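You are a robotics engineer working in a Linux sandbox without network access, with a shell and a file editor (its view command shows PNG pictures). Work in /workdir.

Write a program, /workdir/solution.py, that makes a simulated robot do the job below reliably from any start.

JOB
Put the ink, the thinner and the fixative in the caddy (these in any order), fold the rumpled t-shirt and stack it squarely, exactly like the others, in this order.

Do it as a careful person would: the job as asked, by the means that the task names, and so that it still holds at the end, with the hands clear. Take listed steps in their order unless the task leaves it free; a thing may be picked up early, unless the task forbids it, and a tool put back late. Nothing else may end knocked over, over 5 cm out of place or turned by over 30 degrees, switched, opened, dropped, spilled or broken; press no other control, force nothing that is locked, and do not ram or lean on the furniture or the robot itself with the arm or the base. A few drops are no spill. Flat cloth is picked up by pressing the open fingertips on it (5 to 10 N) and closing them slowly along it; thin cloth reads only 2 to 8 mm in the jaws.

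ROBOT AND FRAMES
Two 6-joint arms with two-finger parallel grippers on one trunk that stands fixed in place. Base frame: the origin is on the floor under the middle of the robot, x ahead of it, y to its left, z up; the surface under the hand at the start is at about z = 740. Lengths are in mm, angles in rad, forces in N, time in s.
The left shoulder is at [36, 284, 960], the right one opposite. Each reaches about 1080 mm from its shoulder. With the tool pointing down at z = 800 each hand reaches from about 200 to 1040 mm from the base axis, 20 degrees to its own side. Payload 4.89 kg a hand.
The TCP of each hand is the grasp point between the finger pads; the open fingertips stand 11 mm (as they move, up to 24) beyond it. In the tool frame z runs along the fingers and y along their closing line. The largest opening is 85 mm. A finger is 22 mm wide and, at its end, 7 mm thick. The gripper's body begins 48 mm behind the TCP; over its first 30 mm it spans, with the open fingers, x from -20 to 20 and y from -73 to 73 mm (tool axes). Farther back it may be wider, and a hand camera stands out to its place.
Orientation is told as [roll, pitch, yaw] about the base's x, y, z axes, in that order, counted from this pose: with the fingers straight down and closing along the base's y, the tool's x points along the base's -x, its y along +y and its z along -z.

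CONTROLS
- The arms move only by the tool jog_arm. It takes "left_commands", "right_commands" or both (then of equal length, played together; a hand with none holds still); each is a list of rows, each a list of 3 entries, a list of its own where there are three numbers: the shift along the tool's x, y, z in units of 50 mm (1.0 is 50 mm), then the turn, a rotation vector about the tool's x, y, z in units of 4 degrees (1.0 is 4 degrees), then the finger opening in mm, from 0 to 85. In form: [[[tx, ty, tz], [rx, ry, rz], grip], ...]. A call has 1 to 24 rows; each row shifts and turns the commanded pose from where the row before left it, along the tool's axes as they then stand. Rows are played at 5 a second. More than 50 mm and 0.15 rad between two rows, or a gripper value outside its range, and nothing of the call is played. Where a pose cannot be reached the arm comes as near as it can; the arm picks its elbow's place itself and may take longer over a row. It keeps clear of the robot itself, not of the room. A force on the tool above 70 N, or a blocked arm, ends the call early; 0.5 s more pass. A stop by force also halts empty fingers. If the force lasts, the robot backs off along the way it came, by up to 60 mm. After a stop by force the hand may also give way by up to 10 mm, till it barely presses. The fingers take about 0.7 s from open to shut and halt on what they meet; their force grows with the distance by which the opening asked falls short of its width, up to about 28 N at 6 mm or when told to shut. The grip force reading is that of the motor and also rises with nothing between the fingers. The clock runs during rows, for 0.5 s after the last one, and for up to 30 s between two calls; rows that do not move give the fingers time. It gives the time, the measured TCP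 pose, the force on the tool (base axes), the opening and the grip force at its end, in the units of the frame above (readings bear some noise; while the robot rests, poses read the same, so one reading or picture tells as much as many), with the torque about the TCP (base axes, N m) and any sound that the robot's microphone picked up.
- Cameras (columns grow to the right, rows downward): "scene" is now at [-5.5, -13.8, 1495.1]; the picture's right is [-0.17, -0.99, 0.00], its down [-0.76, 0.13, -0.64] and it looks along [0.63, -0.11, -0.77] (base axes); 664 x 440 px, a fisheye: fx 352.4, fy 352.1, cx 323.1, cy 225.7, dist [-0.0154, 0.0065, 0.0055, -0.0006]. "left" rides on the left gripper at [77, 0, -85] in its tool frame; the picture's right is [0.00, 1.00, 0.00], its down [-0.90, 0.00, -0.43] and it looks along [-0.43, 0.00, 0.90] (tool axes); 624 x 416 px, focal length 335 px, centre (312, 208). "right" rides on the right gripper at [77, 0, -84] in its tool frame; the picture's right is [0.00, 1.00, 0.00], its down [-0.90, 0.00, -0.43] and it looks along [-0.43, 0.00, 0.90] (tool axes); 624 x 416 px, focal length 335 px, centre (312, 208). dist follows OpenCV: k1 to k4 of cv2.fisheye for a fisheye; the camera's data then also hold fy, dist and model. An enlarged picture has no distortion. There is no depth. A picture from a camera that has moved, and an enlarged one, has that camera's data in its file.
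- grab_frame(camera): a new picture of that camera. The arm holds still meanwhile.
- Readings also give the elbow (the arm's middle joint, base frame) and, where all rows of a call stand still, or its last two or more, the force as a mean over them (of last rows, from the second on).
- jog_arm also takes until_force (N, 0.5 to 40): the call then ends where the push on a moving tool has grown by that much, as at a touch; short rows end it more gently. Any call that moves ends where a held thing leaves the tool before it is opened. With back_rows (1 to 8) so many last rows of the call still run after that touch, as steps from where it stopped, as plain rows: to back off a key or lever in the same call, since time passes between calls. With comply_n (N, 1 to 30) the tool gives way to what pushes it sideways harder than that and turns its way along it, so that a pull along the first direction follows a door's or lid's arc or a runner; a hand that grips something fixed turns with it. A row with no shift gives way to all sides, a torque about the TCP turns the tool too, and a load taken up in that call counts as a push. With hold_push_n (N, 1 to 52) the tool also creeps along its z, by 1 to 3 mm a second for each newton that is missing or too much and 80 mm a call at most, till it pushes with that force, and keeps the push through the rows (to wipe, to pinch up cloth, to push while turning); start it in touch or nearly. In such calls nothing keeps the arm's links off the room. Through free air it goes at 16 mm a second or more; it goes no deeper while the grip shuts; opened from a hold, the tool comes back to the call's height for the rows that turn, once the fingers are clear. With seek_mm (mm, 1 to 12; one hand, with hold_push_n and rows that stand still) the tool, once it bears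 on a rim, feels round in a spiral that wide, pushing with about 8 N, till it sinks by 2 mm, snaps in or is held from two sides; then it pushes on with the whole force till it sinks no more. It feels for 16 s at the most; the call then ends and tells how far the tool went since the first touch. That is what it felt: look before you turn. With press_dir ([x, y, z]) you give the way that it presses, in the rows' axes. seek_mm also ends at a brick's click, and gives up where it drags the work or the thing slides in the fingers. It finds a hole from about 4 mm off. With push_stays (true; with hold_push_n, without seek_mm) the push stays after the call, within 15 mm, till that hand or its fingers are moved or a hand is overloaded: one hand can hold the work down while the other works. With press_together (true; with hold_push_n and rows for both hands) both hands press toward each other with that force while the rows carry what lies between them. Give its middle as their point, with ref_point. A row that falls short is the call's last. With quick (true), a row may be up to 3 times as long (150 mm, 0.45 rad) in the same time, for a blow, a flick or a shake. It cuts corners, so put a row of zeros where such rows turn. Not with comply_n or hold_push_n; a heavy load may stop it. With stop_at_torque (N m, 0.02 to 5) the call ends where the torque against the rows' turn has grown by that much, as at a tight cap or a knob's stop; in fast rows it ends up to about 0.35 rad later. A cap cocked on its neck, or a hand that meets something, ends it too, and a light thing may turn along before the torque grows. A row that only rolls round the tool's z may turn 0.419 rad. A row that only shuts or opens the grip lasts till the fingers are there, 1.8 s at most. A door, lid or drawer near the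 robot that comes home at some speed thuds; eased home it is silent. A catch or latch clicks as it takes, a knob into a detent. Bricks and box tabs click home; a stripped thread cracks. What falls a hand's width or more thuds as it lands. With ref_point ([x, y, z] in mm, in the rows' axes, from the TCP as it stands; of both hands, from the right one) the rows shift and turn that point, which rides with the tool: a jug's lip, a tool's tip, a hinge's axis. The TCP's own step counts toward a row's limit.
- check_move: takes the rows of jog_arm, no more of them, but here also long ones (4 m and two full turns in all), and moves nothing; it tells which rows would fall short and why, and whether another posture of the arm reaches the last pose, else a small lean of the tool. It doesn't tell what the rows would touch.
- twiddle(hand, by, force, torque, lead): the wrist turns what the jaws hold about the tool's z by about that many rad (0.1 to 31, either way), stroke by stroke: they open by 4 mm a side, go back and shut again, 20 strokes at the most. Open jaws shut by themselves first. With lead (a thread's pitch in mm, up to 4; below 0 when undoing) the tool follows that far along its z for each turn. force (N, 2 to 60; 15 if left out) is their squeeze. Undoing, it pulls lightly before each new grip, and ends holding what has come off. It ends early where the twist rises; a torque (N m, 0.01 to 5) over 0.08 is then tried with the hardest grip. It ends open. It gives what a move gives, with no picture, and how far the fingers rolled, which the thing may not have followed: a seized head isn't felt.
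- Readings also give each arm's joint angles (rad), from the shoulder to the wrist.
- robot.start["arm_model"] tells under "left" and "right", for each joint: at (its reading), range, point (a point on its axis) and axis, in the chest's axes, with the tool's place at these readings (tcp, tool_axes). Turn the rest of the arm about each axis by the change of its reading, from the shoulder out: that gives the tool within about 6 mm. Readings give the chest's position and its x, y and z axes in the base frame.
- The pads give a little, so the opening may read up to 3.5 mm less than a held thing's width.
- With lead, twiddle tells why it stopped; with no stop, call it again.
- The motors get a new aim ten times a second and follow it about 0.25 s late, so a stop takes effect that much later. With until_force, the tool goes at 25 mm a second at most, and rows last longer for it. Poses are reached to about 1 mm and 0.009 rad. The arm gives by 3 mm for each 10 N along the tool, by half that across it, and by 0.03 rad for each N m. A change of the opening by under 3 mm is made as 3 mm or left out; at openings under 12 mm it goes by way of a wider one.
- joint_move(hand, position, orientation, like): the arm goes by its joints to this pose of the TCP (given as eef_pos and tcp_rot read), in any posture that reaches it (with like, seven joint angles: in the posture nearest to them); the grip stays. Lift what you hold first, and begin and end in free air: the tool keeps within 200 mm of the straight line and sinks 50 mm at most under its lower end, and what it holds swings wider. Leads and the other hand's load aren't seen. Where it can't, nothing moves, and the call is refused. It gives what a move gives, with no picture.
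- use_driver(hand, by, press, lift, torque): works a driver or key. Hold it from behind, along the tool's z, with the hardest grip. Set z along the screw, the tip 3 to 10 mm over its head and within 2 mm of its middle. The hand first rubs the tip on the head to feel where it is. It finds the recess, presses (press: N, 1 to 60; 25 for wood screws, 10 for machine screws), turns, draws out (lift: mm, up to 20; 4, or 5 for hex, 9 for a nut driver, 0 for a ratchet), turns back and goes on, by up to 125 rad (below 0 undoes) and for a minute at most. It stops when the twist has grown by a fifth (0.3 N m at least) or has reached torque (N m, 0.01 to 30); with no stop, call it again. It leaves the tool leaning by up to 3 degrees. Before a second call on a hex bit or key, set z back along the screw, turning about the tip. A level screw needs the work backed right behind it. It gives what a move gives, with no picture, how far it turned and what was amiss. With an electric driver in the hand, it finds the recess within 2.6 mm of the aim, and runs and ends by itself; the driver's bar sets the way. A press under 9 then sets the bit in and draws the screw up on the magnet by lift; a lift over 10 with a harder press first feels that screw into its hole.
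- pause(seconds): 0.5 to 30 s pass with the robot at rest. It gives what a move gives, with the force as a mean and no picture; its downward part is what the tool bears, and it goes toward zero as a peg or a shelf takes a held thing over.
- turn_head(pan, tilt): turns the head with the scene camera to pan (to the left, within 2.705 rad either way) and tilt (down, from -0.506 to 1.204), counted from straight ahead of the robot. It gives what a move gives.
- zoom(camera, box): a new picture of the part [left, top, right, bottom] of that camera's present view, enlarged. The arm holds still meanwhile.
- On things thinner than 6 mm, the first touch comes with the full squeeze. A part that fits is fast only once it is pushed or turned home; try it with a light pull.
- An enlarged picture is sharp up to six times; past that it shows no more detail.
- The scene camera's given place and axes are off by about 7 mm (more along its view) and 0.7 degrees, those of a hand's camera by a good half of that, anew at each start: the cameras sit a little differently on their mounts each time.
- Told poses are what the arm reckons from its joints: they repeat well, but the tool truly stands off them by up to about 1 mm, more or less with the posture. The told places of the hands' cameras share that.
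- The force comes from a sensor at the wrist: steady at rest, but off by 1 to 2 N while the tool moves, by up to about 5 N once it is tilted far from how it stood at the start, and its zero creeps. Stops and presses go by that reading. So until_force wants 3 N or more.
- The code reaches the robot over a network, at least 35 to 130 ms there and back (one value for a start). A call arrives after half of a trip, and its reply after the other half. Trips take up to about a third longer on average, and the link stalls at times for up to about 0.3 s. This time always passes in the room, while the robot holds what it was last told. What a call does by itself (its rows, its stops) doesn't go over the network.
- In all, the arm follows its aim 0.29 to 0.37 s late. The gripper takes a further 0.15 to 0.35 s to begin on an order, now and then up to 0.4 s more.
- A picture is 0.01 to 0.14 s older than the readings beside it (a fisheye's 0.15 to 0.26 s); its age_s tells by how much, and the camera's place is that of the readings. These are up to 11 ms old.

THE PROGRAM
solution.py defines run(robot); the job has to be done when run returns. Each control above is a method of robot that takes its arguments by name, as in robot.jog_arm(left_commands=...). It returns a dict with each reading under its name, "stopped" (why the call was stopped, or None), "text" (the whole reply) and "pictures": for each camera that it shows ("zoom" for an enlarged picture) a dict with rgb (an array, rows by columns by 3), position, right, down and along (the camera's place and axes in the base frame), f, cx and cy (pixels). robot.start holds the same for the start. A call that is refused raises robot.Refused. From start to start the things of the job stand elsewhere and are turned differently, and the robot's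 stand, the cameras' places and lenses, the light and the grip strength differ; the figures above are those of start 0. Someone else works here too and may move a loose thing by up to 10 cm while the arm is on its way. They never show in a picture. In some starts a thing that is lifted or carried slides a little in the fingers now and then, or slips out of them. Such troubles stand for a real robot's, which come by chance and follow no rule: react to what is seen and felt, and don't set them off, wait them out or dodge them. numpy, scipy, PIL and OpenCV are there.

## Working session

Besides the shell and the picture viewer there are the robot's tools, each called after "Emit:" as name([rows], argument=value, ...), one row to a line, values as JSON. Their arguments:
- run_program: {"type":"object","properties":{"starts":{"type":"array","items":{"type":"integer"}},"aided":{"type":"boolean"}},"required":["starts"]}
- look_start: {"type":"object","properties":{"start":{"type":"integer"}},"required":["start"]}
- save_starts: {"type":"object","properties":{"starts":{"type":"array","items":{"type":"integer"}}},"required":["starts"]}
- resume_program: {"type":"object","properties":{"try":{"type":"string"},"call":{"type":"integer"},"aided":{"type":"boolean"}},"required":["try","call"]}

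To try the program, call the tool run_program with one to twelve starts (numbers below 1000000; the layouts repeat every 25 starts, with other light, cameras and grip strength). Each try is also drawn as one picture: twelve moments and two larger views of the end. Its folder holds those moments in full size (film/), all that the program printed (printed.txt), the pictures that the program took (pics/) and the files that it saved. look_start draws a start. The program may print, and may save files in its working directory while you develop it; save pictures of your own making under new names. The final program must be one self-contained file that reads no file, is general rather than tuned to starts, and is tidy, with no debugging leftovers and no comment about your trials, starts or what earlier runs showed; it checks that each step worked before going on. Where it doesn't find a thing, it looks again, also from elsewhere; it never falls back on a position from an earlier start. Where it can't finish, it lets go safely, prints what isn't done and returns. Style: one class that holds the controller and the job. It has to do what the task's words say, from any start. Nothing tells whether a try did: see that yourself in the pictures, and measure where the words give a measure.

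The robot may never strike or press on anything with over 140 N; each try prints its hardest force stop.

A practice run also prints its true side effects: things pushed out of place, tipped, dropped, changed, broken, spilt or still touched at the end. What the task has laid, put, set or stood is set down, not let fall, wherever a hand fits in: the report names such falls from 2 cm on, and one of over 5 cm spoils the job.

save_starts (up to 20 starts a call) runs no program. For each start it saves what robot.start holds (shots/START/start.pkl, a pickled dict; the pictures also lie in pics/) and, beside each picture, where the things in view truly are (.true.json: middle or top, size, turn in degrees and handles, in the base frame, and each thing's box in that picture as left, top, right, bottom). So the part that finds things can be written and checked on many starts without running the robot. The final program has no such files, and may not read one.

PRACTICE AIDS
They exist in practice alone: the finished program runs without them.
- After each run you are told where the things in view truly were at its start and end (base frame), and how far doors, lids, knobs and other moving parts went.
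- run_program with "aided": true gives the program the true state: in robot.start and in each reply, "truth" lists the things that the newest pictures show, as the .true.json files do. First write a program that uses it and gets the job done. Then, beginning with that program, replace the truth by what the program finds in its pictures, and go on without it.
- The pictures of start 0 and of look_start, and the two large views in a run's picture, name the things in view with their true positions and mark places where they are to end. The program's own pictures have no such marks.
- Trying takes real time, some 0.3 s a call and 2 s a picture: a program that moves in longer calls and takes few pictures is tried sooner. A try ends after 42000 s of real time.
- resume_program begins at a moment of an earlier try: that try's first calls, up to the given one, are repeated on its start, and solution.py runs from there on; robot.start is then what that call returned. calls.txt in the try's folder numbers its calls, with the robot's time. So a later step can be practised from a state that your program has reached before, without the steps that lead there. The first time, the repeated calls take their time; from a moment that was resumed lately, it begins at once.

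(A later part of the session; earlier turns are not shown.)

```bash
cd /workdir && cat src/4_shirt.py
```

```text
    # ---------------------------------------------------------------- handling cloth

    def tracks(self, waypoints, splay, yaws=None):
        """Tracks through waypoints {hand: (x, y, z) and perhaps a lean}.

        Two hands turn with the line between them, and lean apart by the splay.
        """
        pair = len(waypoints[0]) == 2
        angles = np.unwrap([bearing(at["left"] - at["right"]) if pair else 0 for at in waypoints], period=360)
        yaws = yaws or dict.fromkeys(SIDE, angles[0])
        return {hand: [self.pose(at[hand], at[hand][2], yaws[hand] + angle - angles[0], 0,
                                 np.append(at[hand], [0, 0])[3:5] - pair * SIDE[hand] * splay * way(angle))
                       for at, angle in zip(waypoints, angles)] for hand in waypoints[0]}

    @staticmethod
    def abreast(centre, z, angle, span):
        """A waypoint with the hands a span apart; the left one is at this bearing from the right one."""
        return {hand: np.append(centre + side * span / 2 * way(angle), z) for hand, side in SIDE.items()}

    def swing(self, start, goal, span):
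        """Waypoints from one (x, y, z, bearing) of the two hands to another, the span staying the same."""
        stages = np.linspace(start, goal, int(abs(goal[3] - start[3]) / 20) + 2)[1:]
        return [self.abreast(stage[:2], stage[2], stage[3], span) for stage in stages]

    @staticmethod
    def arcs(starts, goals, end_height, roll=0.0, least_height=32):
        """Waypoints that turn a flap over, the fingers rolling with it by some degrees."""
        def on_arc(start, goal, angle):
            share = (1 - np.cos(angle)) / 2
            height = (end_height + roll / 5) * angle / np.pi + max(0.36 * length(goal - start), least_height) * np.sin(angle)
            return np.array([*start + share * (goal - start), TABLE + height, *share * roll * unit(start - goal)])

        return [{hand: on_arc(starts[hand], goals[hand], angle) for hand in starts}
                for angle in np.linspace(0, np.pi, 7)]

    def options(self, plans, splays=(0,), yaw=None):
        yaws = None if yaw is None else dict.fromkeys(SIDE, yaw)
        return [self.tracks(plan, splay, yaws) for splay in splays for plan in plans]

    def grasp(self, options, twists=(0, -40, 40, 90), opening=36, press=False, least_width=0.6):
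        """Pinches the cloth at the start of the tracks that suit the hands best; gives the tracks from there."""
        tracks = self.best_tracks(options, twists)
        empty = {hand: self.fit(hand, track[0]) for hand, track in tracks.items()}
        self.travel({hand: self.altered(self.backed(pose), opening=opening) for hand, pose in empty.items()})
        for attempt in range(3):
            self.pinch(empty, opening, press or attempt > 0)
            empty = {hand: pose + self.pose(7 * unit(self.cloth_centre - pose[:2]), 0, 0, 0)
                     for hand, pose in empty.items() if self.width(hand) <= max(least_width - attempt, 0.6)}
            if not empty:
                return {hand: track[1:] for hand, track in tracks.items()}
        raise RuntimeError("the pinch doesn't take")

    def pinch(self, poses, opening, press):
        """Sets the open fingertips on the cloth, shuts them along it and lifts a little."""
        def over(pose, height, gap):
            slopes = np.abs(self.axes(pose)[2, :2])
            return self.altered(pose, z=pose[2] + height + slopes @ [11, opening / 2], opening=gap)

        if any(self.opening[hand] != opening for hand in poses):
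            self.fingers(poses, opening)
        if not self.move({hand: [over(pose, 30, opening), over(pose, 10 if press else 0, opening)]
                          for hand, pose in poses.items()}):
            raise RuntimeError("the fingers met something on their way down")
        if press:
            self.fingers(poses, opening, rows=6, hold_push_n=7)
            self.fingers(poses, 0, hold_push_n=7)
        else:
            self.fingers(poses, 0)
        self.move({hand: [self.altered(self.where(hand), z=self.where(hand)[2] + 12)] for hand in poses})

    def holds(self, hand):
        return self.opening[hand] == 0 and self.width(hand) > 0.6

    def carry(self, tracks, step=45.0, needs_all=True):
        """Follows the tracks with the cloth; a stop is passed over as long as the hands that are needed still hold."""
        for _ in range(4):
            hand = next(iter(tracks))
            path = np.array([self.where(hand)] + list(tracks[hand]))[:, :3]
            arrived = self.move(tracks, step)
            if needs_all and not all(map(self.holds, tracks)):
                raise RuntimeError("the cloth slipped out")
            if arrived:
                return
            here = self.where(hand)[:3]
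            leg = np.argmin(length(path[:-1] - here) + length(path[1:] - here) - length(np.diff(path, axis=0)))
            tracks = {hand: track[leg:] for hand, track in tracks.items()}
        raise RuntimeError("an arm is blocked")

    def carry_on(self, waypoints):
        """Carries the cloth from where the hands are through further waypoints."""
        def room(tracks):
            bodies = [[self.body(hand, self.fit(hand, pose)) for pose in track[1:]] for hand, track in tracks.items()]
            return min(20, *map(self.headroom, sum(bodies, [])), *(map(self.gap, *bodies) if len(bodies) == 2 else ()))

        now = {hand: self.where(hand) for hand in waypoints[0]}
        waypoints = [{hand: pose[:3] for hand, pose in now.items()}] + waypoints
        yaws = {hand: pose[5] for hand, pose in now.items()}
        tracks = max((self.tracks(waypoints, splay, yaws) for splay in (0, 12, 24, -12)), key=room)
        self.carry({hand: track[1:] for hand, track in tracks.items()})

    def let_go(self, hands, opening=32):
        """Opens the fingers and draws them back."""
        if any(self.opening[hand] != opening for hand in hands):
            self.fingers(hands, opening)
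        self.move({hand: [self.backed(self.where(hand))] for hand in hands})

    def brush_off(self, direction, opening):
        """Lets go of a cloth that lies in a direction from both hands.

        As far as the arms have room, the fingers first point along the cloth, then open and brush its end flat.
        """
        for roll, stroke in itertools.product((30, 18, 0), (BRUSH, 0)):
            steps = [self.pose(-shift * direction, 0, 0, 0, roll * direction) for shift in (0, stroke)]
            stages = [{hand: self.fit(hand, self.where(hand) + step) for hand in SIDE} for step in steps]
            stages.append({hand: self.fit(hand, self.backed(pose)) for hand, pose in stages[1].items()})
            headroom = min(self.headroom(self.body(hand, poses[hand])) for poses in stages for hand in SIDE)
            if min(*map(self.clearance, stages), 2 * headroom) > 25:
                self.carry({hand: [pose] for hand, pose in stages[0].items()})
                self.fingers(SIDE, opening)
                self.move({hand: [self.altered(pose, opening=opening)] for hand, pose in stages[1].items()}, 15)
                break
        self.let_go(SIDE, opening)

    def room_at(self, points):
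        """How far points on the table are from its edges and from the things on it."""
        depth, sideways = local(self.table, points)
        return np.min([depth, TABLE_DEPTH - 30 - depth, sideways - 20,
                       self.off_box(self.boxes["pile"], points), self.off_box(self.boxes["caddy"], points) - 15], axis=0)

    def work_place(self, outline, stages, angles):
        """The frame on the free table that takes a shape and suits the hands best for the work on it.

        The outline lists (along, half width) in rising order. A stage is the splays that it allows and the plans by
        which it can be done, with their waypoints given in the frame.
        """
        origins, axes = GRID[50:500:7, 200:800:7].reshape(-1, 2), way(np.array(angles, float))
        frames = origins[None], axes[:, None]
        stations, halves = np.transpose(outline)
        room_map, room = self.room_at(GRID), np.inf
        for along in np.union1d(stations, np.arange(stations[0], stations[-1], 50)):
            for across in np.interp(along, stations, halves) * np.linspace(-1, 1, 7):
                cells = np.int32((place(frames, along, across) - GRID[0, 0]) / CELL)
                room = np.minimum(room, room_map[tuple(np.clip(cells, 0, np.array(room_map.shape) - 1).T)].T)

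        def lean(plan):
            return np.max([self.lean_needed(hand, place(frames, along, across), z) * (1 if z < HOVER else 0.5)
                           for at in plan for hand, (along, across, z) in at.items()], axis=0)

        def hands_room(frame, splays, plans):
            plans = [[{hand: np.append(place(frame, *point[:2]), point[2]) for hand, point in at.items()}
                      for at in plan] for plan in plans]
            return self.choose(self.options(plans, splays, bearing(frame[1]) if len(plans[0][0]) == 1 else None))[1]

        leans = np.array([np.min([lean(plan) for plan in plans], axis=0) for _, plans in stages])
        cost = leans.max(0) + leans.mean(0) + np.interp(room, (-60, -10, 12, 60), (3000, 50, 7, 0))
        cost += 0.03 * np.abs(np.array(angles) - np.mean(angles))[:, None]
        cramp, tried = np.zeros_like(cost), {}
        while len(tried) < 120:
            angle, origin = np.unravel_index((cost + cramp).argmin(), cost.shape)
            if (angle, origin) in tried:
                break
            lack = 28 - min(28, *(hands_room((origins[origin], axes[angle]), *stage) for stage in stages))
            distance = length(origins - origins[origin]) + 250 * length(axes - axes[angle])[:, None]
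            cramp = np.maximum(cramp, 1.5 * (lack - 0.6 * distance))
            tried[angle, origin] = cost[angle, origin] + 1.5 * lack
        angle, origin = min(tried, key=tried.get)
        return origins[origin], axes[angle]

    @staticmethod
    def level(*places):
        """A plan with the hands side by side in a frame, from places (along, half span, height)."""
        return [{hand: (along, side * half, TABLE + height) for hand, side in SIDE.items()}
                for along, half, height in places]

    def fold_place(self):
        """Where the shirt is to lie flat, from its collar toward its hem."""
        stages = [((0, 24), [self.level((-66, 145, 540), (416, 145, 7))]),
                  ((22, 30), [self.level((424, 62, 0), (56, 62, 27))])]
        for side, (along, start, goal) in itertools.product((1, -1), ((120, 208, -10), (430, 140, 43))):
            flap = (along, side * start, TABLE), (along, side * goal, TABLE + 20)
            stages.append(((0,), [[{hand: point} for point in flap] for hand in SIDE]))
        return self.work_place([(-25, 55), *SHIRT], stages, range(-90, 31, 5))

    def sleeves_place(self):
        """Where the shirt is laid by its sleeves: the frame between the hands as they let go."""
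        stages = [((0,), [self.level((-367, 235, 490), (0, 235, 7))]), ((0, 24), [self.level((-290, 145, 0))])]
        return self.work_place([(-340, 170), (-130, 170), (-80, 235), (20, 235)], stages, range(-70, 21, 10))

    @staticmethod
    def lay_profile(hang):
        """How far short of their goal and how high the hands are as they lay cloth that hangs this far."""
        return (hang + 42, TABLE + hang + 37), (hang + 30, TABLE + hang + 7), (45, TABLE + 22), (0, TABLE + 16)

    def spread(self, points, by_hem, fold_place):
        """Lifts the shirt by two points, pulls it taut and lays it down, dragging it flat.

        Held by the hem it is laid in the fold place, else where there is most room.
        Gives the frame of the lay (between the hands, the way they went) and where the hands let go.
        """
        centre, span = (points["left"] + points["right"]) / 2, length(points["left"] - points["right"])
        angle = 90 + wrap(bearing(points["left"] - points["right"]) - 90)
        lays = {True: ((place(fold_place, 416), fold_place[1]), 440), False: (self.sleeves_place(), 325)}
        frame, hang = lays[by_hem]
        top, turned = TABLE + (540 if by_hem else 490), np.clip(angle, 55, 120)
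        spots = centre + np.concatenate([radius * way(np.arange(0, 360, 15.0)) for radius in (90, 190)])
        cost = 0.2 * length(spots - place(frame, -hang))
        cost += np.maximum(130 - np.minimum(self.room_at(spots), self.room_at((centre + spots) / 2)), 0)
        for hand, side in SIDE.items():
            cost += self.lean_needed(hand, spots + side * span / 2 * way(turned), top)
            cost += np.maximum(local(self.table, spots + side * 270 * way(turned))[0] - TABLE_DEPTH + 130, 0)
        stage = [*spots[cost.argmin()], top, turned]

        def lifting(share):
            low = [*centre + share * (stage[:2] - centre), TABLE + 110, angle + share * (turned - angle)]
            return ([self.abreast(centre, TABLE, angle, span), self.abreast(np.array(low[:2]), *low[2:], span)]
                    + self.swing(low, stage, span))

        def laying(frame, hang, span):
            turned = bearing(frame[1]) + 90
            profile = self.lay_profile(hang)
            return (self.swing(stage, [*place(frame, -profile[0][0]), stage[2], turned], span)
                    + [self.abreast(place(frame, -short), z, turned, span) for short, z in profile])

        lay, twists = laying(frame, hang, 290 if by_hem else 410), (0, -40, 40)
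        options = self.options([lifting(0) + lay], (0, 12, 24))
        if self.choose(options, twists)[1] < 8:
            options = self.options([lifting(share) + lay for share in (0, 0.5, 0.9)], (0, 12, 24, -14))
        self.carry({hand: track[:-len(lay)] for hand, track in self.grasp(options, twists).items()})
        span = self.pull_taut(stage)
        frame, hang = lays[by_hem and span < 345]
        self.carry_on([self.abreast(np.array(stage[:2]), stage[2], stage[3], span)] + laying(frame, hang, span))
        ends = [self.where(hand)[:2] for hand in SIDE]
        self.brush_off(-frame[1], 50)
        return frame, ends

    def pull_taut(self, stage):
        """Draws the hands apart till the cloth pulls; gives the span at which it is just slack."""
        goal = self.abreast(np.array(stage[:2]), stage[2], stage[3], 540)
        self.move({hand: [np.append(goal[hand], self.where(hand)[3:])] for hand in SIDE}, until_force=3)
        if not all(map(self.holds, SIDE)):
            raise RuntimeError("the cloth slipped out")
        return length(self.where("left")[:2] - self.where("right")[:2]) - 22

    def trail(self, hand):
        """Lays the shirt, which hangs from one hand, out on the free table, with an end toward each hand."""
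        other = next(iter(SIDE.keys() - {hand}))
        path = [(-400, 0, TABLE + 540), (-30, 0, TABLE + 40), (0, 0, TABLE + 7)]
        ends = [[dict(zip(SIDE, pair))] for pair in itertools.permutations([(0, 0, TABLE), (-420, 0, TABLE)])]
        stages = [((0,), [[{hand: point} for point in path]]), ((0,), ends)]
< truncated lines 250-455 >
...f demand(self, errors, limit, complaint):
        """Raises if an error passes the limit, which widens as time runs short."""
        if np.abs(errors).max() > limit * np.interp(self.state["clock"] / TIME_LIMIT, (0.4, 0.8), (1, 1.6)):
            raise RuntimeError(complaint)

    def flap(self, frame, side, crease, part):
        """Where to pinch a part of one side, and where to lay it for the side to fold along a crease."""
        station, closeness, slack = part
        along, across = local(frame, self.cloth)
        start = self.grip_point(side * across - closeness * np.abs(along - station), left_of(frame[1]))
        along, across = local(frame, start)
        return start, place(frame, along, side * min(2 * crease + slack - side * across, 60))

    def turning(self, frame, flaps, teams, least_height=32):
        """The options for turning flaps over at once, each team of hands taking them in its order.

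        A hand that must lean to reach its flap leans along the shirt if that will do, so as to pinch squarely.
        """
        def leant(hand, track):
            leans = (self.pose((0, 0), 0, 0, 0, lean * frame[1]) for lean in range(0, 36, 5))
            return np.array(track) + next((lean for lean in leans if self.slope(hand, track[0] + lean) < LEVEL), 0)

        starts, goals = zip(*flaps)
        plans = [self.arcs(dict(zip(team, starts)), dict(zip(team, goals)), 16, roll, least_height)
                 for roll in ROLLS for team in teams]
        return [{hand: leant(hand, track) for hand, track in tracks.items()}
                for tracks in self.options(plans, yaw=bearing(frame[1]))]

    def turn_over(self, frame, tracks):
        self.carry(tracks, 30, needs_all=False)
        self.let_go(tracks, 50)
        self.look_at_shirt(place(frame, 220), height=10)

    def turn_singly(self, frame, start, goal, least_height=32):
        self.turn_over(frame, self.grasp(self.turning(frame, [(start, goal)], [[hand] for hand in SIDE], least_height)))

    def fold_side(self, frame, side, crease, other_half):
        """Folds one side in, at once if both hands reach it, else seam first; gives the shirt's frame after that.

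        The crease is to be this far from the middle, and at the hem the other edge is other_half from it.
        """
        def found_again(frame):
            collar = place(frame, local(frame, self.cloth)[0].min(), self.collar_lane(frame))
            return collar, unit(place(frame, 400, self.edges(frame, 400)[int(side < 0)] + side * other_half) - collar)

        frame = found_again(frame)
        sleeve, seam, corner = (self.flap(frame, side, crease, part) for part in (SLEEVE, SEAM, CORNER))
        together = [tracks for tracks in self.turning(frame, [sleeve, corner], list(itertools.permutations(SIDE)))
                    if all(self.slope(hand, track[0]) < LEVEL for hand, track in tracks.items())]
        if together and self.choose(together, (0, -20, 20))[1] > 6:
            self.turn_over(frame, self.grasp(together, (0, -20, 20)))
        else:
            self.turn_singly(frame, *seam, least_height=42)
            self.turn_singly(frame, self.flap(frame, side, crease, SLEEVE)[0], sleeve[1])
        for mends_left in (3, 2, 1, 0):
            frame = found_again(frame)
            along, across = local(frame, self.cloth)
            shoulder, hem = ((side * across)[part].max() for part in (along < 260, along > 330))
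            waist = side * self.edges(frame, 300)[int(side > 0)]
            if max(shoulder, hem) <= crease + 36 and hem <= waist + 24:
                return frame
            if mends_left and shoulder > crease + 36:
                self.turn_singly(frame, *self.flap(frame, side, crease, SLEEVE))
            elif mends_left:
                start = self.flap(frame, side, crease, STRAY_CORNER)[0]
                self.turn_singly(frame, start, place(frame, along.max() - 16, side * 40), least_height=50)
        raise RuntimeError("a side doesn't stay folded")

    def fold_sides(self, frame):
        """Folds the flat shirt to a strip; gives the strip's frame."""
        first = -1 if length(place(frame, 220, -150)) < length(place(frame, 220, 150)) else 1
        frame = self.fold_side(frame, first, FOLDED_HALF_WIDTH, np.ptp(self.edges(frame, 400)) / 2)
        self.demand(np.ptp(self.edges(frame, 400)) - SHIRT[-1, 1] - FOLDED_HALF_WIDTH, 30, "the first side is rolled up")
        excess = first * self.edges(frame, 120)[int(first > 0)] - FOLDED_HALF_WIDTH
        frame = self.fold_side(frame, -first, FOLDED_HALF_WIDTH - np.clip(0.4 * excess, -6, 6), FOLDED_HALF_WIDTH)
        return self.strip_frame(frame)

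    def strip_frame(self, frame):
        """The frame of the strip as it was last seen, if it is straight and as wide as the pile."""
        frame = self.centred(frame, 90, 50)
        widths = np.array([np.ptp(self.edges(frame, station)) for station in (90, 150, 220)])
        self.demand(widths - 2 * FOLDED_HALF_WIDTH - 9, 24, "the strip is not as wide as the pile")
        self.demand(local(frame, self.cloth)[1], FOLDED_HALF_WIDTH + 34, "the sides aren't folded straight")
        lane = self.collar_lane(frame)
        self.demand(lane, 22, "the collar is off the middle")
        return place(frame, 0, lane / 2), frame[1]

    def end_corners(self, frame, inset, margin):
        """Places for the two hands just inside the corners of a strip's far end, as (along, across)."""
        along, across = local(frame, self.cloth)
        lanes = self.edges(frame, along.max() - 40)[::-1] + [-margin, margin]
        return np.array([[along[np.abs(across - lane) < 5].max() - inset, lane] for lane in lanes])

    def hem_options(self, frame, corners):
        """The options for turning a strip's hem over to its collar by these corners."""
        stations, lanes = corners.T
        half_span = min(np.ptp(lanes) / 2, FOLDED_HALF_WIDTH - 20)
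        starts, goals = {}, {}
        for (hand, side), station, lane in zip(SIDE.items(), stations, lanes):
            starts[hand] = place(frame, station, lane)
            goals[hand] = place(frame, HEM_GOAL - (station - stations.mean()) / 2, lanes.mean() + side * half_span)
        plans = [self.arcs(starts, goals, 29, roll) for roll in ROLLS]
        options = self.options(plans, (22, 30))
        return options if self.choose(options)[1] >= 8 else self.options(plans, (14,))

    def draw_closer(self, frame):
        """Drags a strip whose hem is hard to reach nearer, under fingertips pressed on its collar; gives its frame."""
        def hardship(distance):
            tracks, room = self.choose(self.hem_options(shifted(frame, -distance, 0, 0), corners))
            lean = max(length(self.fit(hand, track[0])[3:5]) for hand, track in tracks.items())
            overhang = -self.room_at(self.outline - distance * frame[1]).min()
            return max(lean - 33, 0) + max(15 - room, 0) + max(overhang + 10, 0) + 0.04 * distance

        corners = self.end_corners(frame, HEM_INSET, 20)
        distance = min((0, 30, 60, 90, 120), key=hardship)
        if not distance:
            return frame
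        plans = [[{hand: np.append(place(frame, along), TABLE)} for along in (36, 36 - distance)] for hand in SIDE]
        (hand, (start, _)), = self.best_tracks(self.options(plans, yaw=bearing(frame[1]))).items()
        self.travel({hand: self.altered(self.backed(self.fit(hand, start)), opening=36)})
        self.move({hand: [self.altered(start, z, 36) for z in (TABLE + 30, TABLE + 1)]})
        self.fingers([hand], 36, rows=4, hold_push_n=6)
        self.move({hand: [self.where(hand) - self.pose(distance * frame[1], 0, 0, 0)]}, 15, hold_push_n=6)
        self.look_at_shirt(place(frame, 220 - distance), height=10)
        return self.strip_frame(frame)

    def fold_hem(self, frame):
        """Folds the hem up to the collar; gives the packet's frame."""
        frame = self.draw_closer(frame)
        self.carry(self.grasp(self.hem_options(frame, self.end_corners(frame, HEM_INSET, 20)), (0,), press=True), 30)
        self.let_go(SIDE, 50)
        self.look_at_shirt(place(frame, 115), NARROW, height=16)
        along = local(frame, self.cloth)[0]
        axis = unit(place(frame, along.max() - 35, self.edges(frame, along.max() - 35).mean()) - frame[0])
        frame = frame[0] + along.min() * axis, axis
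        self.demand(np.ptp(along) - FOLDED_LENGTH - 5, 23, "the packet is not as long as the pile")
        self.demand(local(frame, self.cloth)[1], FOLDED_HALF_WIDTH + 31, "the hem isn't folded straight")
        return frame

    def stack(self, frame):
        """Lifts the packet by its fold and lays it, face up, on the pile."""
        stations, lanes = self.end_corners(frame, FOLD_INSET, 24).T
        end, aside, span = stations.mean() + FOLD_INSET, lanes.mean(), np.ptp(lanes)
        self.measure_pile()
        before = self.overview()[0]
        pile, top, hang = self.pile[0], TABLE + 40, end - 25
        centre = place(frame, stations.mean(), aside)
        angle, pile_angle = bearing(frame[1]) + 90, bearing(pile[1]) + 90
        last = 20 + FOLD_INSET - end / 2
        raised = [*centre - 0.8 * hang * frame[1], top + hang + 20, angle]
        waypoints = [self.abreast(centre - back * frame[1], TABLE + height, angle, span)
                     for back, height in ((0, 0), (15, 50))]
        waypoints += self.swing([*centre, TABLE, angle], raised, span)
        waypoints += self.swing(raised, [*place(pile, last + hang + 40, aside), top + hang + 50, pile_angle], span)
        lowering = [self.abreast(place(pile, last + short, aside), top + height, pile_angle, span)
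                    for short, height in ((hang + 30, hang), (25, 45), (0, 28))]
        tracks = self.grasp(self.options([waypoints + lowering], (18, 26)), (0,), 50, press=True, least_width=3.5)
        self.carry({hand: track[:-3] for hand, track in tracks.items()})
        self.lay_squarely({hand: track[-4:] for hand, track in tracks.items()}, (place(pile, last, aside), pile[1]), before)
        self.brush_off(pile[1], 44)

    def lay_squarely(self, tracks, end, before):
        """Lowers the hanging packet onto the pile, then draws it on or lays it anew till its collar is over the one below.

        The tracks lead from where it hangs to the frame at their end; the picture shows the pile without it.
        """
        goal, steps = end, (1, 2, 3)
        for _ in range(3):
            turn = wrap(bearing(goal[1]) - bearing(end[1]))
            self.carry({hand: [self.pose(place(goal, *local(end, pose[:2])), pose[2], pose[5] + turn, 0, pose[3:5])
                               for pose in (track[step] for step in steps)] for hand, track in tracks.items()}, 30)
            beyond, beside = np.clip(self.landing(before), -35, 35)
            if abs(beside) > 13:
                goal, steps = shifted(goal, -beyond, -0.3 * beside, -0.5 * np.degrees(beside / 175)), (2, 1, 0, 1, 2, 3)
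            elif abs(beyond) > 9:
                goal, steps = shifted(goal, -beyond, 0, 0), (3,) if beyond > 0 else (2, 1, 0, 1, 2, 3)
            else:
                return

    def landing(self, before):
        """The held packet's offset on the pile; if the hands hide its print, they lean apart for a second look."""
        offset = self.collar_offset(before, self.picture("scene"))
        if offset is None:
            now = {hand: self.where(hand) for hand in SIDE}
            lean = self.pose((0, 0), 0, 0, 0, 22 * left_of(self.pile[0][1]))
            self.carry({hand: [now[hand] - side * lean] for hand, side in SIDE.items()})
            offset = self.collar_offset(before, self.picture("scene"))
            self.carry({hand: [now[hand]] for hand in SIDE})
        return offset or (0, 0)

    def stack_fault(self):
        """How far the stack's edges, its size, its turn or its print's middle are off those of the pile before."""
        frame, half, _ = self.pile
        now = self.find_pile(self.survey(frame[0], 450, NARROW), TABLE + 58)
        if now is None:
            return np.inf
        (centre, axis), growth, motif = now[0], now[1] - half, now[2]
        overhang = np.abs(local(frame, centre)) + growth
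        return max(*overhang, *2 * growth - 4, 150 * length(axis - frame[1]), abs(local(frame, motif)[1]))

    def take_off_pile(self):
        frame = self.pile[0]
        self.cloth_centre = frame[0]
        self.move_clear(place(frame, 50), TABLE + 52, bearing(frame[1]))

    def fold_and_stack(self):
        self.measure_pile()
        on_pile = False
        for _ in range(4):
            try:
                if on_pile:
                    self.check_time(needed=350)
                    on_pile = False
                    self.take_off_pile()
                self.stack(self.fold_hem(self.fold_sides(self.flatten())))
                on_pile = True
                if self.stack_fault() < STACK_TOLERANCE:
                    return
            except self.setbacks as setback:
                self.recover(setback)
        raise RuntimeError("it doesn't come out square")

    # ---------------------------------------------------------------- the whole job

    def check_time(self, needed=0):
        if self.state["clock"] + needed > TIME_LIMIT:
            raise TimeoutError("out of time")

    def recover(self, setback):
        """Gets the hands free after a setback, setting down what they hold; tells whether they had lifted it."""
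        print(f"Setback at {self.state['clock']:.0f} s: {setback}.")
        shut = [hand for hand in SIDE if self.opening[hand] == 0]
        holding = [hand for hand in shut if self.holds(hand)]
        bottle = [hand for hand in holding if self.width(hand) > 20]
        high = [hand for hand in holding if self.where(hand)[2] > TABLE + 70
                or self.off_box(self.boxes["pile"], self.where(hand)[:2]) < 0]
        moved = any(self.where(hand)[2] > TABLE + 40 for hand in shut)
        try:
            if bottle:
                self.move({bottle[0]: [self.altered(self.where(bottle[0]), z=BOTTLE_GRIP)]}, until_force=4)
            elif high:
                self.trail(high[0])
        except self.setbacks as second:
            print(f"It can't be set down properly: {second}.")
        shut = [hand for hand in shut if self.opening[hand] == 0]
        if shut:
            self.let_go(shut, 44)
        return moved

    def run(self):
        bottles = self.stow_bottles, "the bottles are not all in the caddy"
        for step, undone in (bottles, (self.fold_and_stack, "the t-shirt is not neatly folded and stacked"), bottles):
            try:
                step()
            except (TimeoutError, *self.setbacks) as reason:
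                print(f"Not done: {undone} ({reason}).")
        try:
            self.travel(REST)
        except self.setbacks as reason:
            print(f"The arms are not back at rest ({reason}).")


def run(robot):
    Job(robot).run()
```

```bash
cd /workdir && sed -n 248,458p src/4_shirt.py
```

```text
        ends = [[dict(zip(SIDE, pair))] for pair in itertools.permutations([(0, 0, TABLE), (-420, 0, TABLE)])]
        stages = [((0,), [[{hand: point} for point in path]]), ((0,), ends)]
        frame = self.work_place([(-470, 110), (-260, 150), (30, 70)], stages, SIDE[hand] * np.arange(45, 136, 15))
        self.move({other: [self.altered(self.where(other), z=max(self.where(other)[2], HOVER), opening=36)]})
        now = self.where(hand)
        self.travel({hand: self.altered(now, z=max(now[2], HOVER))})
        self.carry_on([{hand: np.append(now[:2], TABLE + 540)}]
                      + [{hand: np.append(place(frame, along), z)} for along, _, z in path])
        self.let_go([hand])

    def move_clear(self, point, z, yaw):
        """Takes the shirt at one point, with the hand that suits it, and trails it out."""
        plans = [[{hand: np.append(point, z)}] for hand in SIDE]
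        self.trail(*self.grasp(self.options(plans, yaw=yaw), press=z > TABLE))

    def start_afresh(self):
        """Moves the shirt clear by the corner that is easiest to take; if it isn't on the table, it is on the pile."""
        if self.cloth_centre is None:
            return self.take_off_pile()
        corners = self.corners()
        lean = np.min([self.lean_needed(hand, corners, TABLE) for hand in SIDE], axis=0)
        ease = np.minimum(self.room_at(corners), 120) - 3 * lean + 0.2 * length(corners - self.cloth_centre)
        outward = unit(corners[ease.argmax()] - self.cloth_centre)
        point = self.grip_point(-length(self.cloth - corners[ease.argmax()]), left_of(outward))
        self.move_clear(point, TABLE, bearing(outward))

    def fetch(self, point, needy):
        """Draws a corner of the shirt toward the hand that is to take it; gives its new place."""
        hand = min(SIDE, key=lambda hand: length(point - BASE[hand]))
        goals = point + 170 * way(np.arange(0, 360, 10.0))
        room = np.minimum(self.room_at(goals), self.room_at((goals + point) / 2))
        cost = length(goals - BASE[needy]) + 4 * np.maximum(70 - room, 0) + self.lean_needed(hand, goals, TABLE)
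        goal = goals[cost.argmin()]
        options = self.options([self.arcs({hand: point}, {hand: goal}, 8)], yaw=bearing(point - self.cloth_centre))
        self.carry(self.grasp(options), 35)
        self.let_go([hand])
        return goal

    # ---------------------------------------------------------------- spreading the shirt

    def look_at_shirt(self, guess=None, offsets=WIDE, height=6):
        """Takes the shirt's outline from above, starting where it is thought to be."""
        for attempt in range(5):
            if guess is None:
                self.find_cloth(self.overview(PANS[attempt % 3]), TABLE)
                if self.cloth_centre is None:
                    continue
                guess = 0.96 * self.cloth_centre
                offsets = NARROW if np.ptp(self.cloth, axis=0).max() < 340 and not attempt else WIDE
            if self.find_cloth(self.survey(guess, 450, offsets), TABLE + height):
                return
            guess, offsets = self.cloth_centre, WIDE
        raise RuntimeError("the t-shirt is not in sight")

    def grip_point(self, scores, closing):
        """The point of the cloth with the best score at which both fingertips come down on cloth."""
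        crowded = np.maximum(55 - self.off_box(self.boxes["bottles"], self.cloth), 0)
        points = self.cloth[np.argsort(1.5 * crowded - scores)[:2500]]
        good = np.all([self.on_cloth(place((points, closing), along, across))
                       for along in (-14, 14) for across in (-7, 7)], axis=0)
        good &= np.min([self.off_box(box, points) for box in self.boxes.values()], axis=0) > 18
        if not good.any():
            raise RuntimeError("no place for a pinch")
        return points[good][:6].mean(0)

    def grip_points(self, corners):
        """Places for a pinch at two corners of the outline, the fingers closing across the line between them."""
        closing = left_of(unit(corners[0] - corners[1]))
        return [self.grip_point(-length(self.cloth - corner), closing) for corner in corners]

    def corners(self):
        hull = cv2.convexHull(np.float32(self.outline))
        return np.float64(cv2.approxPolyDP(hull, 4, True)[:, 0])

    def find_hem(self, last_lay):
        """The corners of a straight edge that is as wide as the body and has square ends, the left one first."""
        best, best_fault = None, 1.0
        for first, second in itertools.permutations(self.corners(), 2):
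            half = length(first - second) / 2
            frame = (first + second) / 2, -left_of(unit(first - second))
            along, across = local(frame, self.cloth)
            if not 128 < half < 172 or along.max() > 32:
                continue
            inside = place(frame, np.arange(-130, -14, 10)[:, None, None], np.linspace(-1, 1, 25)[:, None] * (half - 15))
            spill = ((along > -100) & (np.abs(across) > half + 25)).sum() * CELL ** 2
            fault = (1 - self.on_cloth(inside).mean()) / 0.15 + spill / 2500 + along.max() / 100 + abs(half - 155) / 100
            if last_lay:
                fault += 0.3 * (1 - frame[1] @ last_lay[0][1] * (1 if last_lay[2] else -1))
            if fault < best_fault:
                best, best_fault = [first, second], fault
        return best

    def edges(self, frame, along):
        """Where the cloth's right and left edges are at a station of the frame."""
        stations, across = local(frame, self.cloth)
        band = across[np.abs(stations - along) < 6]
        if not band.size:
            raise RuntimeError("the t-shirt isn't lying as it should")
        return np.array([band.min(), band.max()])

    def centred(self, frame, near, far):
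        """The frame through the cloth's middle at two stations, one counted from each end, beginning at its start."""
        for _ in range(2):
            along = local(frame, self.cloth)[0]
            first, last = (place(frame, station, self.edges(frame, station).mean())
                           for station in (along.min() + near, along.max() - far))
            frame = first, unit(last - first)
        return place(frame, local(frame, self.cloth)[0].min()), frame[1]

    def flat_frame(self, hem):
        """The shirt's frame, from the collar toward the hem, if it lies flat all the way; else None."""
        frame = self.centred(((hem[0] + hem[1]) / 2, -left_of(unit(hem[0] - hem[1]))), 28, 45)
        along, across = local(frame, self.cloth)
        body = [place(frame, a, b) for a in range(35, 400, 12) for b in np.linspace(-1, 1, 21) * min(a + 40, 135)]
        flat = 415 < along.max() < 480 and np.abs(across).max() < 270 and self.on_cloth(np.array(body)).mean() > 0.97
        return frame if flat else None

    def flatten(self):
        """Lifts and lays the shirt until it lies flat on its face in the fold place; gives its frame."""
        guess = last_lay = None
        failures = 0
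        fold_place = self.fold_place()
        for _ in range(24):
            self.check_time()
            try:
                if failures > 1:
                    guess, last_lay, failures = None, None, 0
                    self.start_afresh()
                self.look_at_shirt(guess)
                hem = self.find_hem(last_lay)
                frame = hem and self.flat_frame(hem)
                if last_lay and frame and not self.face_up and frame[1] @ fold_place[1] > 0.93 and (
                        length(place(frame, 220) - place(fold_place, 220)) < 80):
                    return frame
                pairs, by_hem = self.next_grips(hem, frame, last_lay)
                guess, last_lay = self.lay_again(pairs[failures], by_hem, fold_place)
                failures = 0
            except self.setbacks as setback:
                failures += 1
                if self.recover(setback):
                    guess, last_lay, failures = None, None, 0
        raise RuntimeError("the t-shirt doesn't come flat")

    def next_grips(self, hem, flat_frame, last_lay):
        """Two pairs of corners for the left and the right hand, the better one first, and whether they are the hem's.

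        A shirt that would take crossed hands to end on its face is turned by one of its sides. A hem that was
        just held without bringing it flat is doubled, and is shaken out from the other end.
        """
        if not hem:
            pair = self.far_corners(last_lay)
        elif not flat_frame and last_lay and last_lay[2] and length(np.mean(hem, axis=0) - last_lay[0][0]) < 80:
            pair = self.trailing_corners(last_lay[0])
        else:
            pair = hem[::-1] if self.face_up else hem
            if self.awkwardness(pair) < self.awkwardness(pair[::-1]) + 100:
                return [pair, pair[::-1]], True
            if flat_frame:
                return sorted(zip(self.trailing_corners(flat_frame), hem), key=self.awkwardness), False
            return [pair[::-1], pair], True
        return sorted((pair, pair[::-1]), key=self.awkwardness), False

    def lay_again(self, corners, by_hem, fold_place):
        """Spreads the shirt by two corners, or first draws one into reach; gives where it then lies, and the lay.

        A lay is its frame, where the hands let go, and whether they held the hem.
        """
        points = dict(zip(SIDE, self.grip_points(corners)))
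        needy = max(SIDE, key=lambda hand: length(points[hand] - BASE[hand]))
        if length(points[needy] - BASE[needy]) > (1060 if by_hem else 1010):
            return (self.cloth_centre + self.fetch(points[needy], needy)) / 2, None
        frame, ends = self.spread(points, by_hem, fold_place)
        by_hem = by_hem and length(ends[0] - ends[1]) <= 345
        return place(frame, -210 if by_hem else -150), (frame, ends, by_hem)

    def awkwardness(self, points):
        """How badly a pair of points suits the left and the right hand."""
        leans = [self.lean_needed(hand, point, TABLE) for hand, point in zip(SIDE, points)]
        return sum(leans) + 0.3 * (points[1][1] - points[0][1])

    def far_corners(self, last_lay):
        """Two corners to lift by: the one that hung lowest and the held one farther from it, or the two farthest apart."""
        corners = self.corners()
        if last_lay is not None:
            frame, ends, _ = last_lay
            lowest = corners[local(frame, corners)[0].argmin()]
            held = corners[length(corners - max(ends, key=lambda end: length(end - lowest))).argmin()]
            if length(held - lowest) > 200:
                return [held, lowest]
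        return list(max(itertools.combinations(corners, 2), key=lambda pair: length(pair[0] - pair[1])))

    def trailing_corners(self, frame):
        """The outermost corners toward the back of a frame, the left one first."""
        corners = self.corners()
        along, across = local(frame, corners)
        return [corners[(side * across - 0.5 * along).argmax()] for side in SIDE.values()]

    # ---------------------------------------------------------------- folding and stacking

    def collar_lane(self, frame):
        """How far the collar's middle, between its two tips, lies to the left of a frame that starts at the collar."""
        along, across = local(frame, self.cloth)
        lanes = np.arange(-90, 91, 2.0)
        rim = np.array([along[np.abs(across - lane) < 2].min(initial=along.min() + 45) for lane in lanes])
        tips = np.minimum(rim[:-10] + rim[10:] - 2 * rim[5:-5], 12)
        return lanes[29:-29][ndimage.gaussian_filter1d(tips[:-48] + tips[48:], 1.5).argmax()]

    def demand(self, errors, limit, complaint):
        """Raises if an error passes the limit, which widens as time runs short."""
        if np.abs(errors).max() > limit * np.interp(self.state["clock"] / TIME_LIMIT, (0.4, 0.8), (1, 1.6)):
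            raise RuntimeError(complaint)
```

```bash
cd /workdir && cat src/1_motion.py
```

```text
"""Puts three bottles in a caddy, then folds a rumpled t-shirt and stacks it on the pile of folded ones.

Lengths are in mm, angles in degrees.
A pose is [x, y, z, lean x, lean y, yaw, opening]: where the shut fingertips are, which way and how far the fingers
lean off the vertical, and their turn. A track is a list of poses; tracks of the two hands are played in step.
A frame is (origin, axis) on the table; a point in it is (along the axis, to the left of it).
A box is (frame, half sizes, height of its top).
"""
import itertools

import cv2
import numpy as np
from scipy import ndimage, optimize
from scipy.spatial import cKDTree
from scipy.spatial.transform import Rotation

TABLE, TABLE_DEPTH, HOVER = 740.0, 797.0, 870.0
SIDE = {"left": 1, "right": -1}
BASE = {hand: np.array([60.0, 420.0 * side]) for hand, side in SIDE.items()}
REST = {"left": np.array([430.0, 560, 1080, 0, 0, -60, 36]), "right": np.array([430.0, -450, 1080, 0, 0, 60, 36])}
DOWN = np.diag([-1.0, 1.0, -1.0])
UP = np.array([0.0, 0.0, 1.0])
FINGERTIP = 24.0

CELL = 2.0
GRID = np.stack(np.meshgrid(np.arange(100, 1400, CELL), np.arange(-750, 950, CELL), indexing="ij"), -1)
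BOTTLE_HUES = {"ink": (315, 368), "thinner": (36, 66), "fixative": (216, 250)}
CADDY_HUES = (180, 213)
SKY_HUES, SEA_HUES = (320, 385), (208, 250)
PANS = (-0.05, -0.4, 0.35)
NARROW, WIDE = (-150, 0), (-300, -110, 80)
BOTTLE_GRIP = TABLE + 36
TIME_LIMIT = 900.0
STACK_TOLERANCE = 25.0
ROLLS = (35, 18, 0)
LEVEL = 0.09

# Half of the flat shirt, from the collar to the hem, and the size that it is folded to.
SHIRT = np.array([(0, 55), (30, 100), (60, 145), (112, 230), (185, 195), (230, 156), (445, 156)], float)
FOLDED_LENGTH, FOLDED_HALF_WIDTH = 217.0, 88.0
# How far inside its ends the strip and the packet are pinched, and how far from the collar the hem's pinch is laid.
HEM_INSET, FOLD_INSET, HEM_GOAL = 12.0, 22.0, 46.0
BRUSH = 40
# Parts of a side to fold it by: how far from the collar, how closely to keep to that, and the cloth that the crease takes.
SLEEVE, SEAM, CORNER, STRAY_CORNER = (125, 0.35, 17), (385, 2.0, 14), (500, 1.0, 16), (500, 0.3, 0)


def way(angle):
    return np.stack([np.cos(np.radians(angle)), np.sin(np.radians(angle))], -1)


def bearing(vector):
    return np.degrees(np.arctan2(vector[..., 1], vector[..., 0]))


def length(vector):
    return np.linalg.norm(vector, axis=-1)


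def unit(vector):
    return vector / max(length(vector), 1e-9)


def left_of(vector):
    return np.stack([-vector[..., 1], vector[..., 0]], -1)


def wrap(angle, period=360):
    return (angle + period / 2) % period - period / 2


def place(frame, along, across=0.0):
    return frame[0] + along * frame[1] + across * left_of(frame[1])


def shifted(frame, along, across, turn):
    return place(frame, along, across), way(bearing(frame[1]) + turn)


def local(frame, points):
    return (points - frame[0]) @ frame[1], (points - frame[0]) @ left_of(frame[1])


class Job:
    """The two-arm controller and the job. A step that fails raises RuntimeError and is taken up again by its caller."""

    def __init__(self, robot):
        self.robot = robot
        self.state = robot.start
        self.setbacks = (RuntimeError, ValueError, robot.Refused)
        self.opening = {hand: 85.0 for hand in SIDE}
        self.boxes = {}
        self.table = self.pile = None
        self.cloth = self.outline = self.cloth_tree = self.cloth_centre = None
        self.face_up = False

    # ---------------------------------------------------------------- the arms

    @staticmethod
    def pose(point, z, yaw, opening, lean=(0.0, 0.0)):
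        return np.array([point[0], point[1], z, lean[0], lean[1], yaw, opening], float)

    @staticmethod
    def altered(pose, z=None, opening=None):
        return np.array([*pose[:2], pose[2] if z is None else z, *pose[3:6], pose[6] if opening is None else opening])

    @staticmethod
    def axes(pose):
        """The tool's axes, as columns."""
        lean = cv2.Rodrigues(np.radians([pose[4], -pose[3], 0.0]))[0]
        return lean @ cv2.Rodrigues(np.radians([0.0, 0.0, pose[5]]))[0] @ DOWN

    def backed(self, pose):
        """The pose drawn back along its fingers, to above all things on the table."""
        fingers = self.axes(pose)[:, 2]
        return pose + np.append(fingers * max(HOVER - pose[2], 0) / fingers[2], np.zeros(4))

    def where(self, hand):
        """The measured pose, with its yaw counted the way the wrist is wound."""
        axes = Rotation.from_euler("xyz", self.state[hand + "_tcp_rot"]).as_matrix() @ DOWN
        tip = np.array(self.state[hand + "_eef_pos"]) + FINGERTIP * axes[:, 2]
        lean = unit(axes[:2, 2]) * np.degrees(np.arccos(min(-axes[2, 2], 1.0)))
        turn = self.axes(self.pose(tip, 0, 0, 0, lean)).T @ axes
        joints = np.degrees(self.state[hand + "_joint angles"])
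        wound = SIDE[hand] * (joints[6] - joints[0])
        return self.pose(tip, tip[2], wound + wrap(-bearing(turn[:2, 0]) - wound), self.opening[hand], lean)

    def posture(self, hand, pose):
        """The tool's axes, the arm's forward direction, shoulder to forearm's end, and the wrist's roll."""
        axes = self.axes(pose)
        wrist = pose[:3] - (242 + FINGERTIP) * axes[:, 2] - [*BASE[hand], 960]
        heading = bearing(wrist) + SIDE[hand] * np.degrees(np.arcsin(134 / max(length(wrist[:2]), 140)))
        ahead = np.append(way(heading), 0)
        (x, y, z), (ax, ay, _) = axes[:, 2], ahead
        link = unit(np.array([-z * ax, -z * ay, x * ax + y * ay]))
        forearm_end = wrist - 100 * link
        roll = bearing(-(link @ axes))
        roll += 360 * np.round((pose[5] - heading - roll) / 360)
        return axes, ahead, np.array([forearm_end @ ahead, forearm_end[2]]), roll

    def strain(self, hand, pose):
        """How far a pose is beyond the arm's reach or, below zero, too near its shoulder."""
        forward, up = self.posture(hand, pose)[2]
        span = np.hypot(max(forward, 0), up)
        return span - np.clip(span, 160, 803)

    def fit(self, hand, pose):
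        """The pose with the extra lean that the arm needs to reach it, and a yaw that the wrist can give."""
        sign = np.sign(self.strain(hand, pose))
        if sign:
            lean = self.pose((0, 0), 0, 0, 0, sign * way(bearing(pose[:2] - BASE[hand]) + 8 * SIDE[hand]))
            low, high = 0.0, 66.0
            for _ in range(8):
                middle = (low + high) / 2
                strain = sign * self.strain(hand, pose + middle * lean)
                more = strain > 0 and (sign < 0 or self.strain(hand, pose + (middle + 1) * lean) < strain)
                low, high = (middle, high) if more else (low, middle)
            pose = pose + high * lean
        roll = self.posture(hand, pose)[3]
        return pose - self.pose((0, 0), 0, roll - np.clip(roll, -168, 168), 0)

    def body(self, hand, pose):
        """Balls (x, y, z, radius) that cover the arm; the first thirty are the upper arm, the last ten the fingers."""
        axes, ahead, reach, _ = self.posture(hand, pose)
        x, y, z = axes.T
        span = np.clip(length(reach), 40, 816)
        raised = bearing(reach) + np.degrees(np.arccos((425 ** 2 + span ** 2 - 392 ** 2) / (850 * span)))
        shoulder = np.append(BASE[hand], 960)
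        elbow, forearm_end = (shoulder + a * ahead + b * UP for a, b in (425 * way(raised), reach))
        inward = -SIDE[hand] * np.append(left_of(ahead), 0)
        tcp = pose[:3] - FINGERTIP * z
        wrist = tcp - 242 * z
        links = [(shoulder + 136 * inward, shoulder + 136 * inward + 0.1 * (elbow - shoulder), 86),
                 (shoulder + 138 * inward, elbow + 138 * inward, 62),
                 (elbow + 80 * inward, elbow + 155 * inward - 0.1 * (elbow - shoulder), 96),
                 (elbow, forearm_end, 62), (forearm_end, forearm_end + 144 * inward, 50),
                 (forearm_end + 134 * inward, wrist, 48),
                 (wrist - 20 * z, tcp - 100 * z, 45), (tcp - 65 * z + 40 * y, tcp - 65 * z - 40 * y, 24),
                 (tcp - 95 * z + 60 * x, tcp - 95 * z + 85 * x, 25), (tcp - 110 * z - 30 * x, tcp - 110 * z - 50 * x, 22),
                 (tcp - 50 * z, tcp + 14 * z, 16)]
        ends = np.array([[[*a, radius], [*b, radius]] for a, b, radius in links])
        share = np.linspace(0, 1, 10)[:, None]
        return (ends[:, :1] * (1 - share) + ends[:, 1:] * share).reshape(-1, 4)

    @staticmethod
    def gap(first, second):
        return (length(first[:, None, :3] - second[:, :3]) - first[:, None, 3] - second[:, 3]).min()

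    @staticmethod
    def off_box(box, points):
        """Level distance from a box; below zero inside it."""
        along, across = np.abs(local(box[0], points)) - np.reshape(box[1], (2,) + (1,) * (np.ndim(points) - 1))
        return np.hypot(np.maximum(along, 0), np.maximum(across, 0)) + np.minimum(np.maximum(along, across), 0)

    def wall_room(self, body):
        """How far an arm keeps off the wall behind the table."""
        return TABLE_DEPTH - (local(self.table, body[:, :2])[0] + body[:, 3]).max() if self.table else np.inf

    def headroom(self, body):
        """How far an arm, its fingers aside, keeps off the wall, the table and the things on it."""
        balls = body[:-10]
        room = balls[:, 2] - TABLE
        for box in self.boxes.values():
            room = np.minimum(room, np.hypot(np.maximum(self.off_box(box, balls[:, :2]), 0),
                                             np.maximum(balls[:, 2] - box[2], 0)))
        return min((room - balls[:, 3]).min(), self.wall_room(body))

    def clearance(self, poses):
        """How far the arms keep off each other and off the wall."""
        bodies = [self.body(hand, poses[hand]) for hand in SIDE]
        return min(self.gap(*bodies), *map(self.wall_room, bodies))

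    def row(self, start, goal):
        before, after = self.axes(start), self.axes(goal)
        shift = goal[:3] - start[:3] - FINGERTIP * (after - before)[:, 2]
        return shift @ before, cv2.Rodrigues(before.T @ after)[0].ravel()

    def leg(self, hand, start, goal, count):
        """Poses that the arm can reach, in even steps from where it is to a goal."""
        poses = np.array([self.fit(hand, pose) for pose in np.linspace(start, goal, count + 1)])
        return poses + np.linspace(start - poses[0], np.zeros(7), count + 1)

    def move(self, tracks, step=45.0, **options):
        """Leads the hands through their tracks; tells whether they got there."""
        now = {hand: self.where(hand) for hand in SIDE}
        rows, aims = {hand: [] for hand in tracks}, []
        least_gap = min(self.clearance(now) - 5, 0)
        for goals in zip(*tracks.values()):
            goals = {hand: self.fit(hand, goal) for hand, goal in zip(tracks, goals)}
            count, excess = 0, np.inf
            while excess > 1:
                count = max(count + 1, int(np.ceil(count * min(excess, 60))))
                if count > 150:
                    raise RuntimeError("no smooth way for the arm")
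                legs = {hand: self.leg(hand, now[hand], goal, count) for hand, goal in goals.items()}
                steps = {hand: [self.row(a, b) for a, b in zip(leg, leg[1:])] for hand, leg in legs.items()}
                excess = max(max(length(shift) / step, length(turn) / 0.14)
                             for leg in steps.values() for shift, turn in leg)
            for index in range(count, 0, -2):
                if self.clearance({**now, **{hand: leg[index] for hand, leg in legs.items()}}) < least_gap:
                    raise RuntimeError("an arm would meet the other or the wall")
            aims += list(zip(*legs.values()))[1:]
            for hand, goal in goals.items():
                rows[hand] += [[(shift / 50).tolist(), (np.degrees(turn) / 4).tolist(), float(goal[6])]
                               for shift, turn in steps[hand]]
                now[hand] = legs[hand][-1]
        for first in range(0, len(aims), 24):
            self.play({hand: rows[hand][first:first + 24] for hand in rows}, **options)
            misses = [length(self.where(hand)[:3] - aim[:3]) for hand, aim in zip(rows, aims[:first + 24][-1])]
            if self.state["stopped"] or max(misses) > 20:
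                return False
        return True

    def play(self, rows, **options):
        self.state = self.robot.jog_arm(**{hand + "_commands": rows[hand] for hand in rows}, **options)
        self.opening.update({hand: rows[hand][-1][2] for hand in rows})

    def fingers(self, hands, opening, rows=1, **options):
        self.play({hand: [[[0, 0, 0], [0, 0, 0], float(opening)]] * rows for hand in hands}, **options)

    def width(self, hand):
        return self.state[hand + "_gripper_width"]

    def travel(self, goals):
        """Takes hands through the air to their goals, and the others to rest, by a route that keeps the arms apart."""
        now = {hand: self.where(hand) for hand in SIDE}
        low = {hand: [self.backed(pose)] for hand, pose in now.items() if pose[2] < HOVER - 15}
        if low:
            self.move(low)
            now = {hand: self.where(hand) for hand in SIDE}
        rest = {hand: self.altered(REST[hand], opening=self.opening[hand]) for hand in SIDE}
        goals = {hand: self.fit(hand, goal) for hand, goal in goals.items()}
        end = {**rest, **goals}

        def least_gap(route):
            return min(self.clearance({hand: self.fit(hand, a[hand] + share * (b[hand] - a[hand])) for hand in SIDE})
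                       for a, b in zip([now] + route, route) for share in np.linspace(0.1, 1, 8))

        routes = [[end]] + [[{**now, hand: end[hand]}, end] for hand in SIDE]
        routes += [[{**now, first: rest[first]}, {**end, first: rest[first]}, end] for first in SIDE] + [[rest, end]]
        enough = min(40, self.clearance(end) - 5, self.clearance(now) - 5)
        route = next((route for route in routes if least_gap(route) >= enough), None) or max(routes, key=least_gap)
        if not self.move({hand: [stage[hand] for stage in route] for hand in SIDE}):
            raise RuntimeError("an arm was stopped on its way")

    def choose(self, options, twists=(0,)):
        """Of several sets of tracks, each with the cameras on either side, the best one, and the room that it leaves."""
        best, best_score, best_room = None, -np.inf, None
        for tracks in options:
            choices = []
            for hand, track in tracks.items():
                unturned = self.posture(hand, self.fit(hand, self.pose(track[0], track[0][2], 0, 0, track[0][3:5])))[3]
                roll = wrap(track[0][5] + unturned, 180)
                turns = np.array([roll, roll - np.copysign(180, roll)]) - unturned - track[0][5]
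                choices.append([self.rated(hand, track, turn, twist) for turn in turns for twist in twists])
            for chosen in itertools.product(*choices):
                room = min(choice["room"] for choice in chosen)
                cost = sum(choice["cost"] for choice in chosen)
                if len(chosen) == 2 and min(room, 30) - cost > best_score:
                    room = min(room, *map(self.gap, chosen[0]["bodies"], chosen[1]["bodies"]))
                score = min(room, 30) + 5 * min(room - 8, 0) - cost
                if score > best_score:
                    best, best_score, best_room = dict(zip(tracks, (choice["track"] for choice in chosen))), score, room
            if best_score > 22:
                break
        return best, best_room

    def best_tracks(self, options, twists=(0,)):
        tracks, room = self.choose(options, twists)
        if room < 3:
            raise RuntimeError("no room for the hands")
        return tracks

    def slope(self, hand, pose):
        """How steep the fingers' closing line is once the arm has leant to reach a pose."""
        return abs(self.axes(self.fit(hand, pose))[2, 1])

    def rated(self, hand, track, turn, twist):
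        """A track twisted so that both fingertips meet the table at its start, with its room and its drawbacks.

        Cloth that is turned over ends as its mirror image, so a slant pinch is twisted the other way by the end.
        """
        for twist in twist + np.array(sorted(range(-90, 91, 5), key=abs)):
            slope = self.slope(hand, track[0] + self.pose((0, 0), 0, turn + twist, 0))
            if slope < LEVEL:
                break
        turned = np.array(track)
        turned[:, 5] += turn + np.linspace(twist, -twist if abs(twist) <= 60 else twist, len(track))
        fitted = np.array([self.fit(hand, pose) for pose in turned])
        bodies = [self.body(hand, pose) for pose in (self.backed(fitted[0]), *fitted, self.backed(fitted[-1]))]
        unwound, lean = np.abs(fitted[:, 5] - turned[:, 5]), length(fitted[0, 3:5])
        cost = unwound[0] + 0.3 * unwound.max() + 0.01 * abs(turned[0, 5] - REST[hand][5]) + 0.15 * (abs(twist) + lean)
        room = min(*map(self.headroom, bodies), 5 * (62 - length(fitted[:, 3:5]).max()), 400 * (0.25 - slope),
                   60 - 15 * max(self.strain(hand, pose) for pose in fitted))
        return {"track": list(turned), "bodies": bodies, "room": room, "cost": cost}

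    def lean_needed(self, hand, points, z):
        """The lean with which a hand reaches these points at a height; large where it can't."""
        ranges = np.arange(600, 1101, 25.0)
        leans = [length(self.fit("left", self.pose(BASE["left"] + [r, 0], z, 0, 0))[3:5]) for r in ranges]
        distance = length(points - BASE[hand])
        return np.interp(distance, ranges, leans) + np.maximum(distance - 1050, 0) + np.maximum(280 - distance, 0)
```

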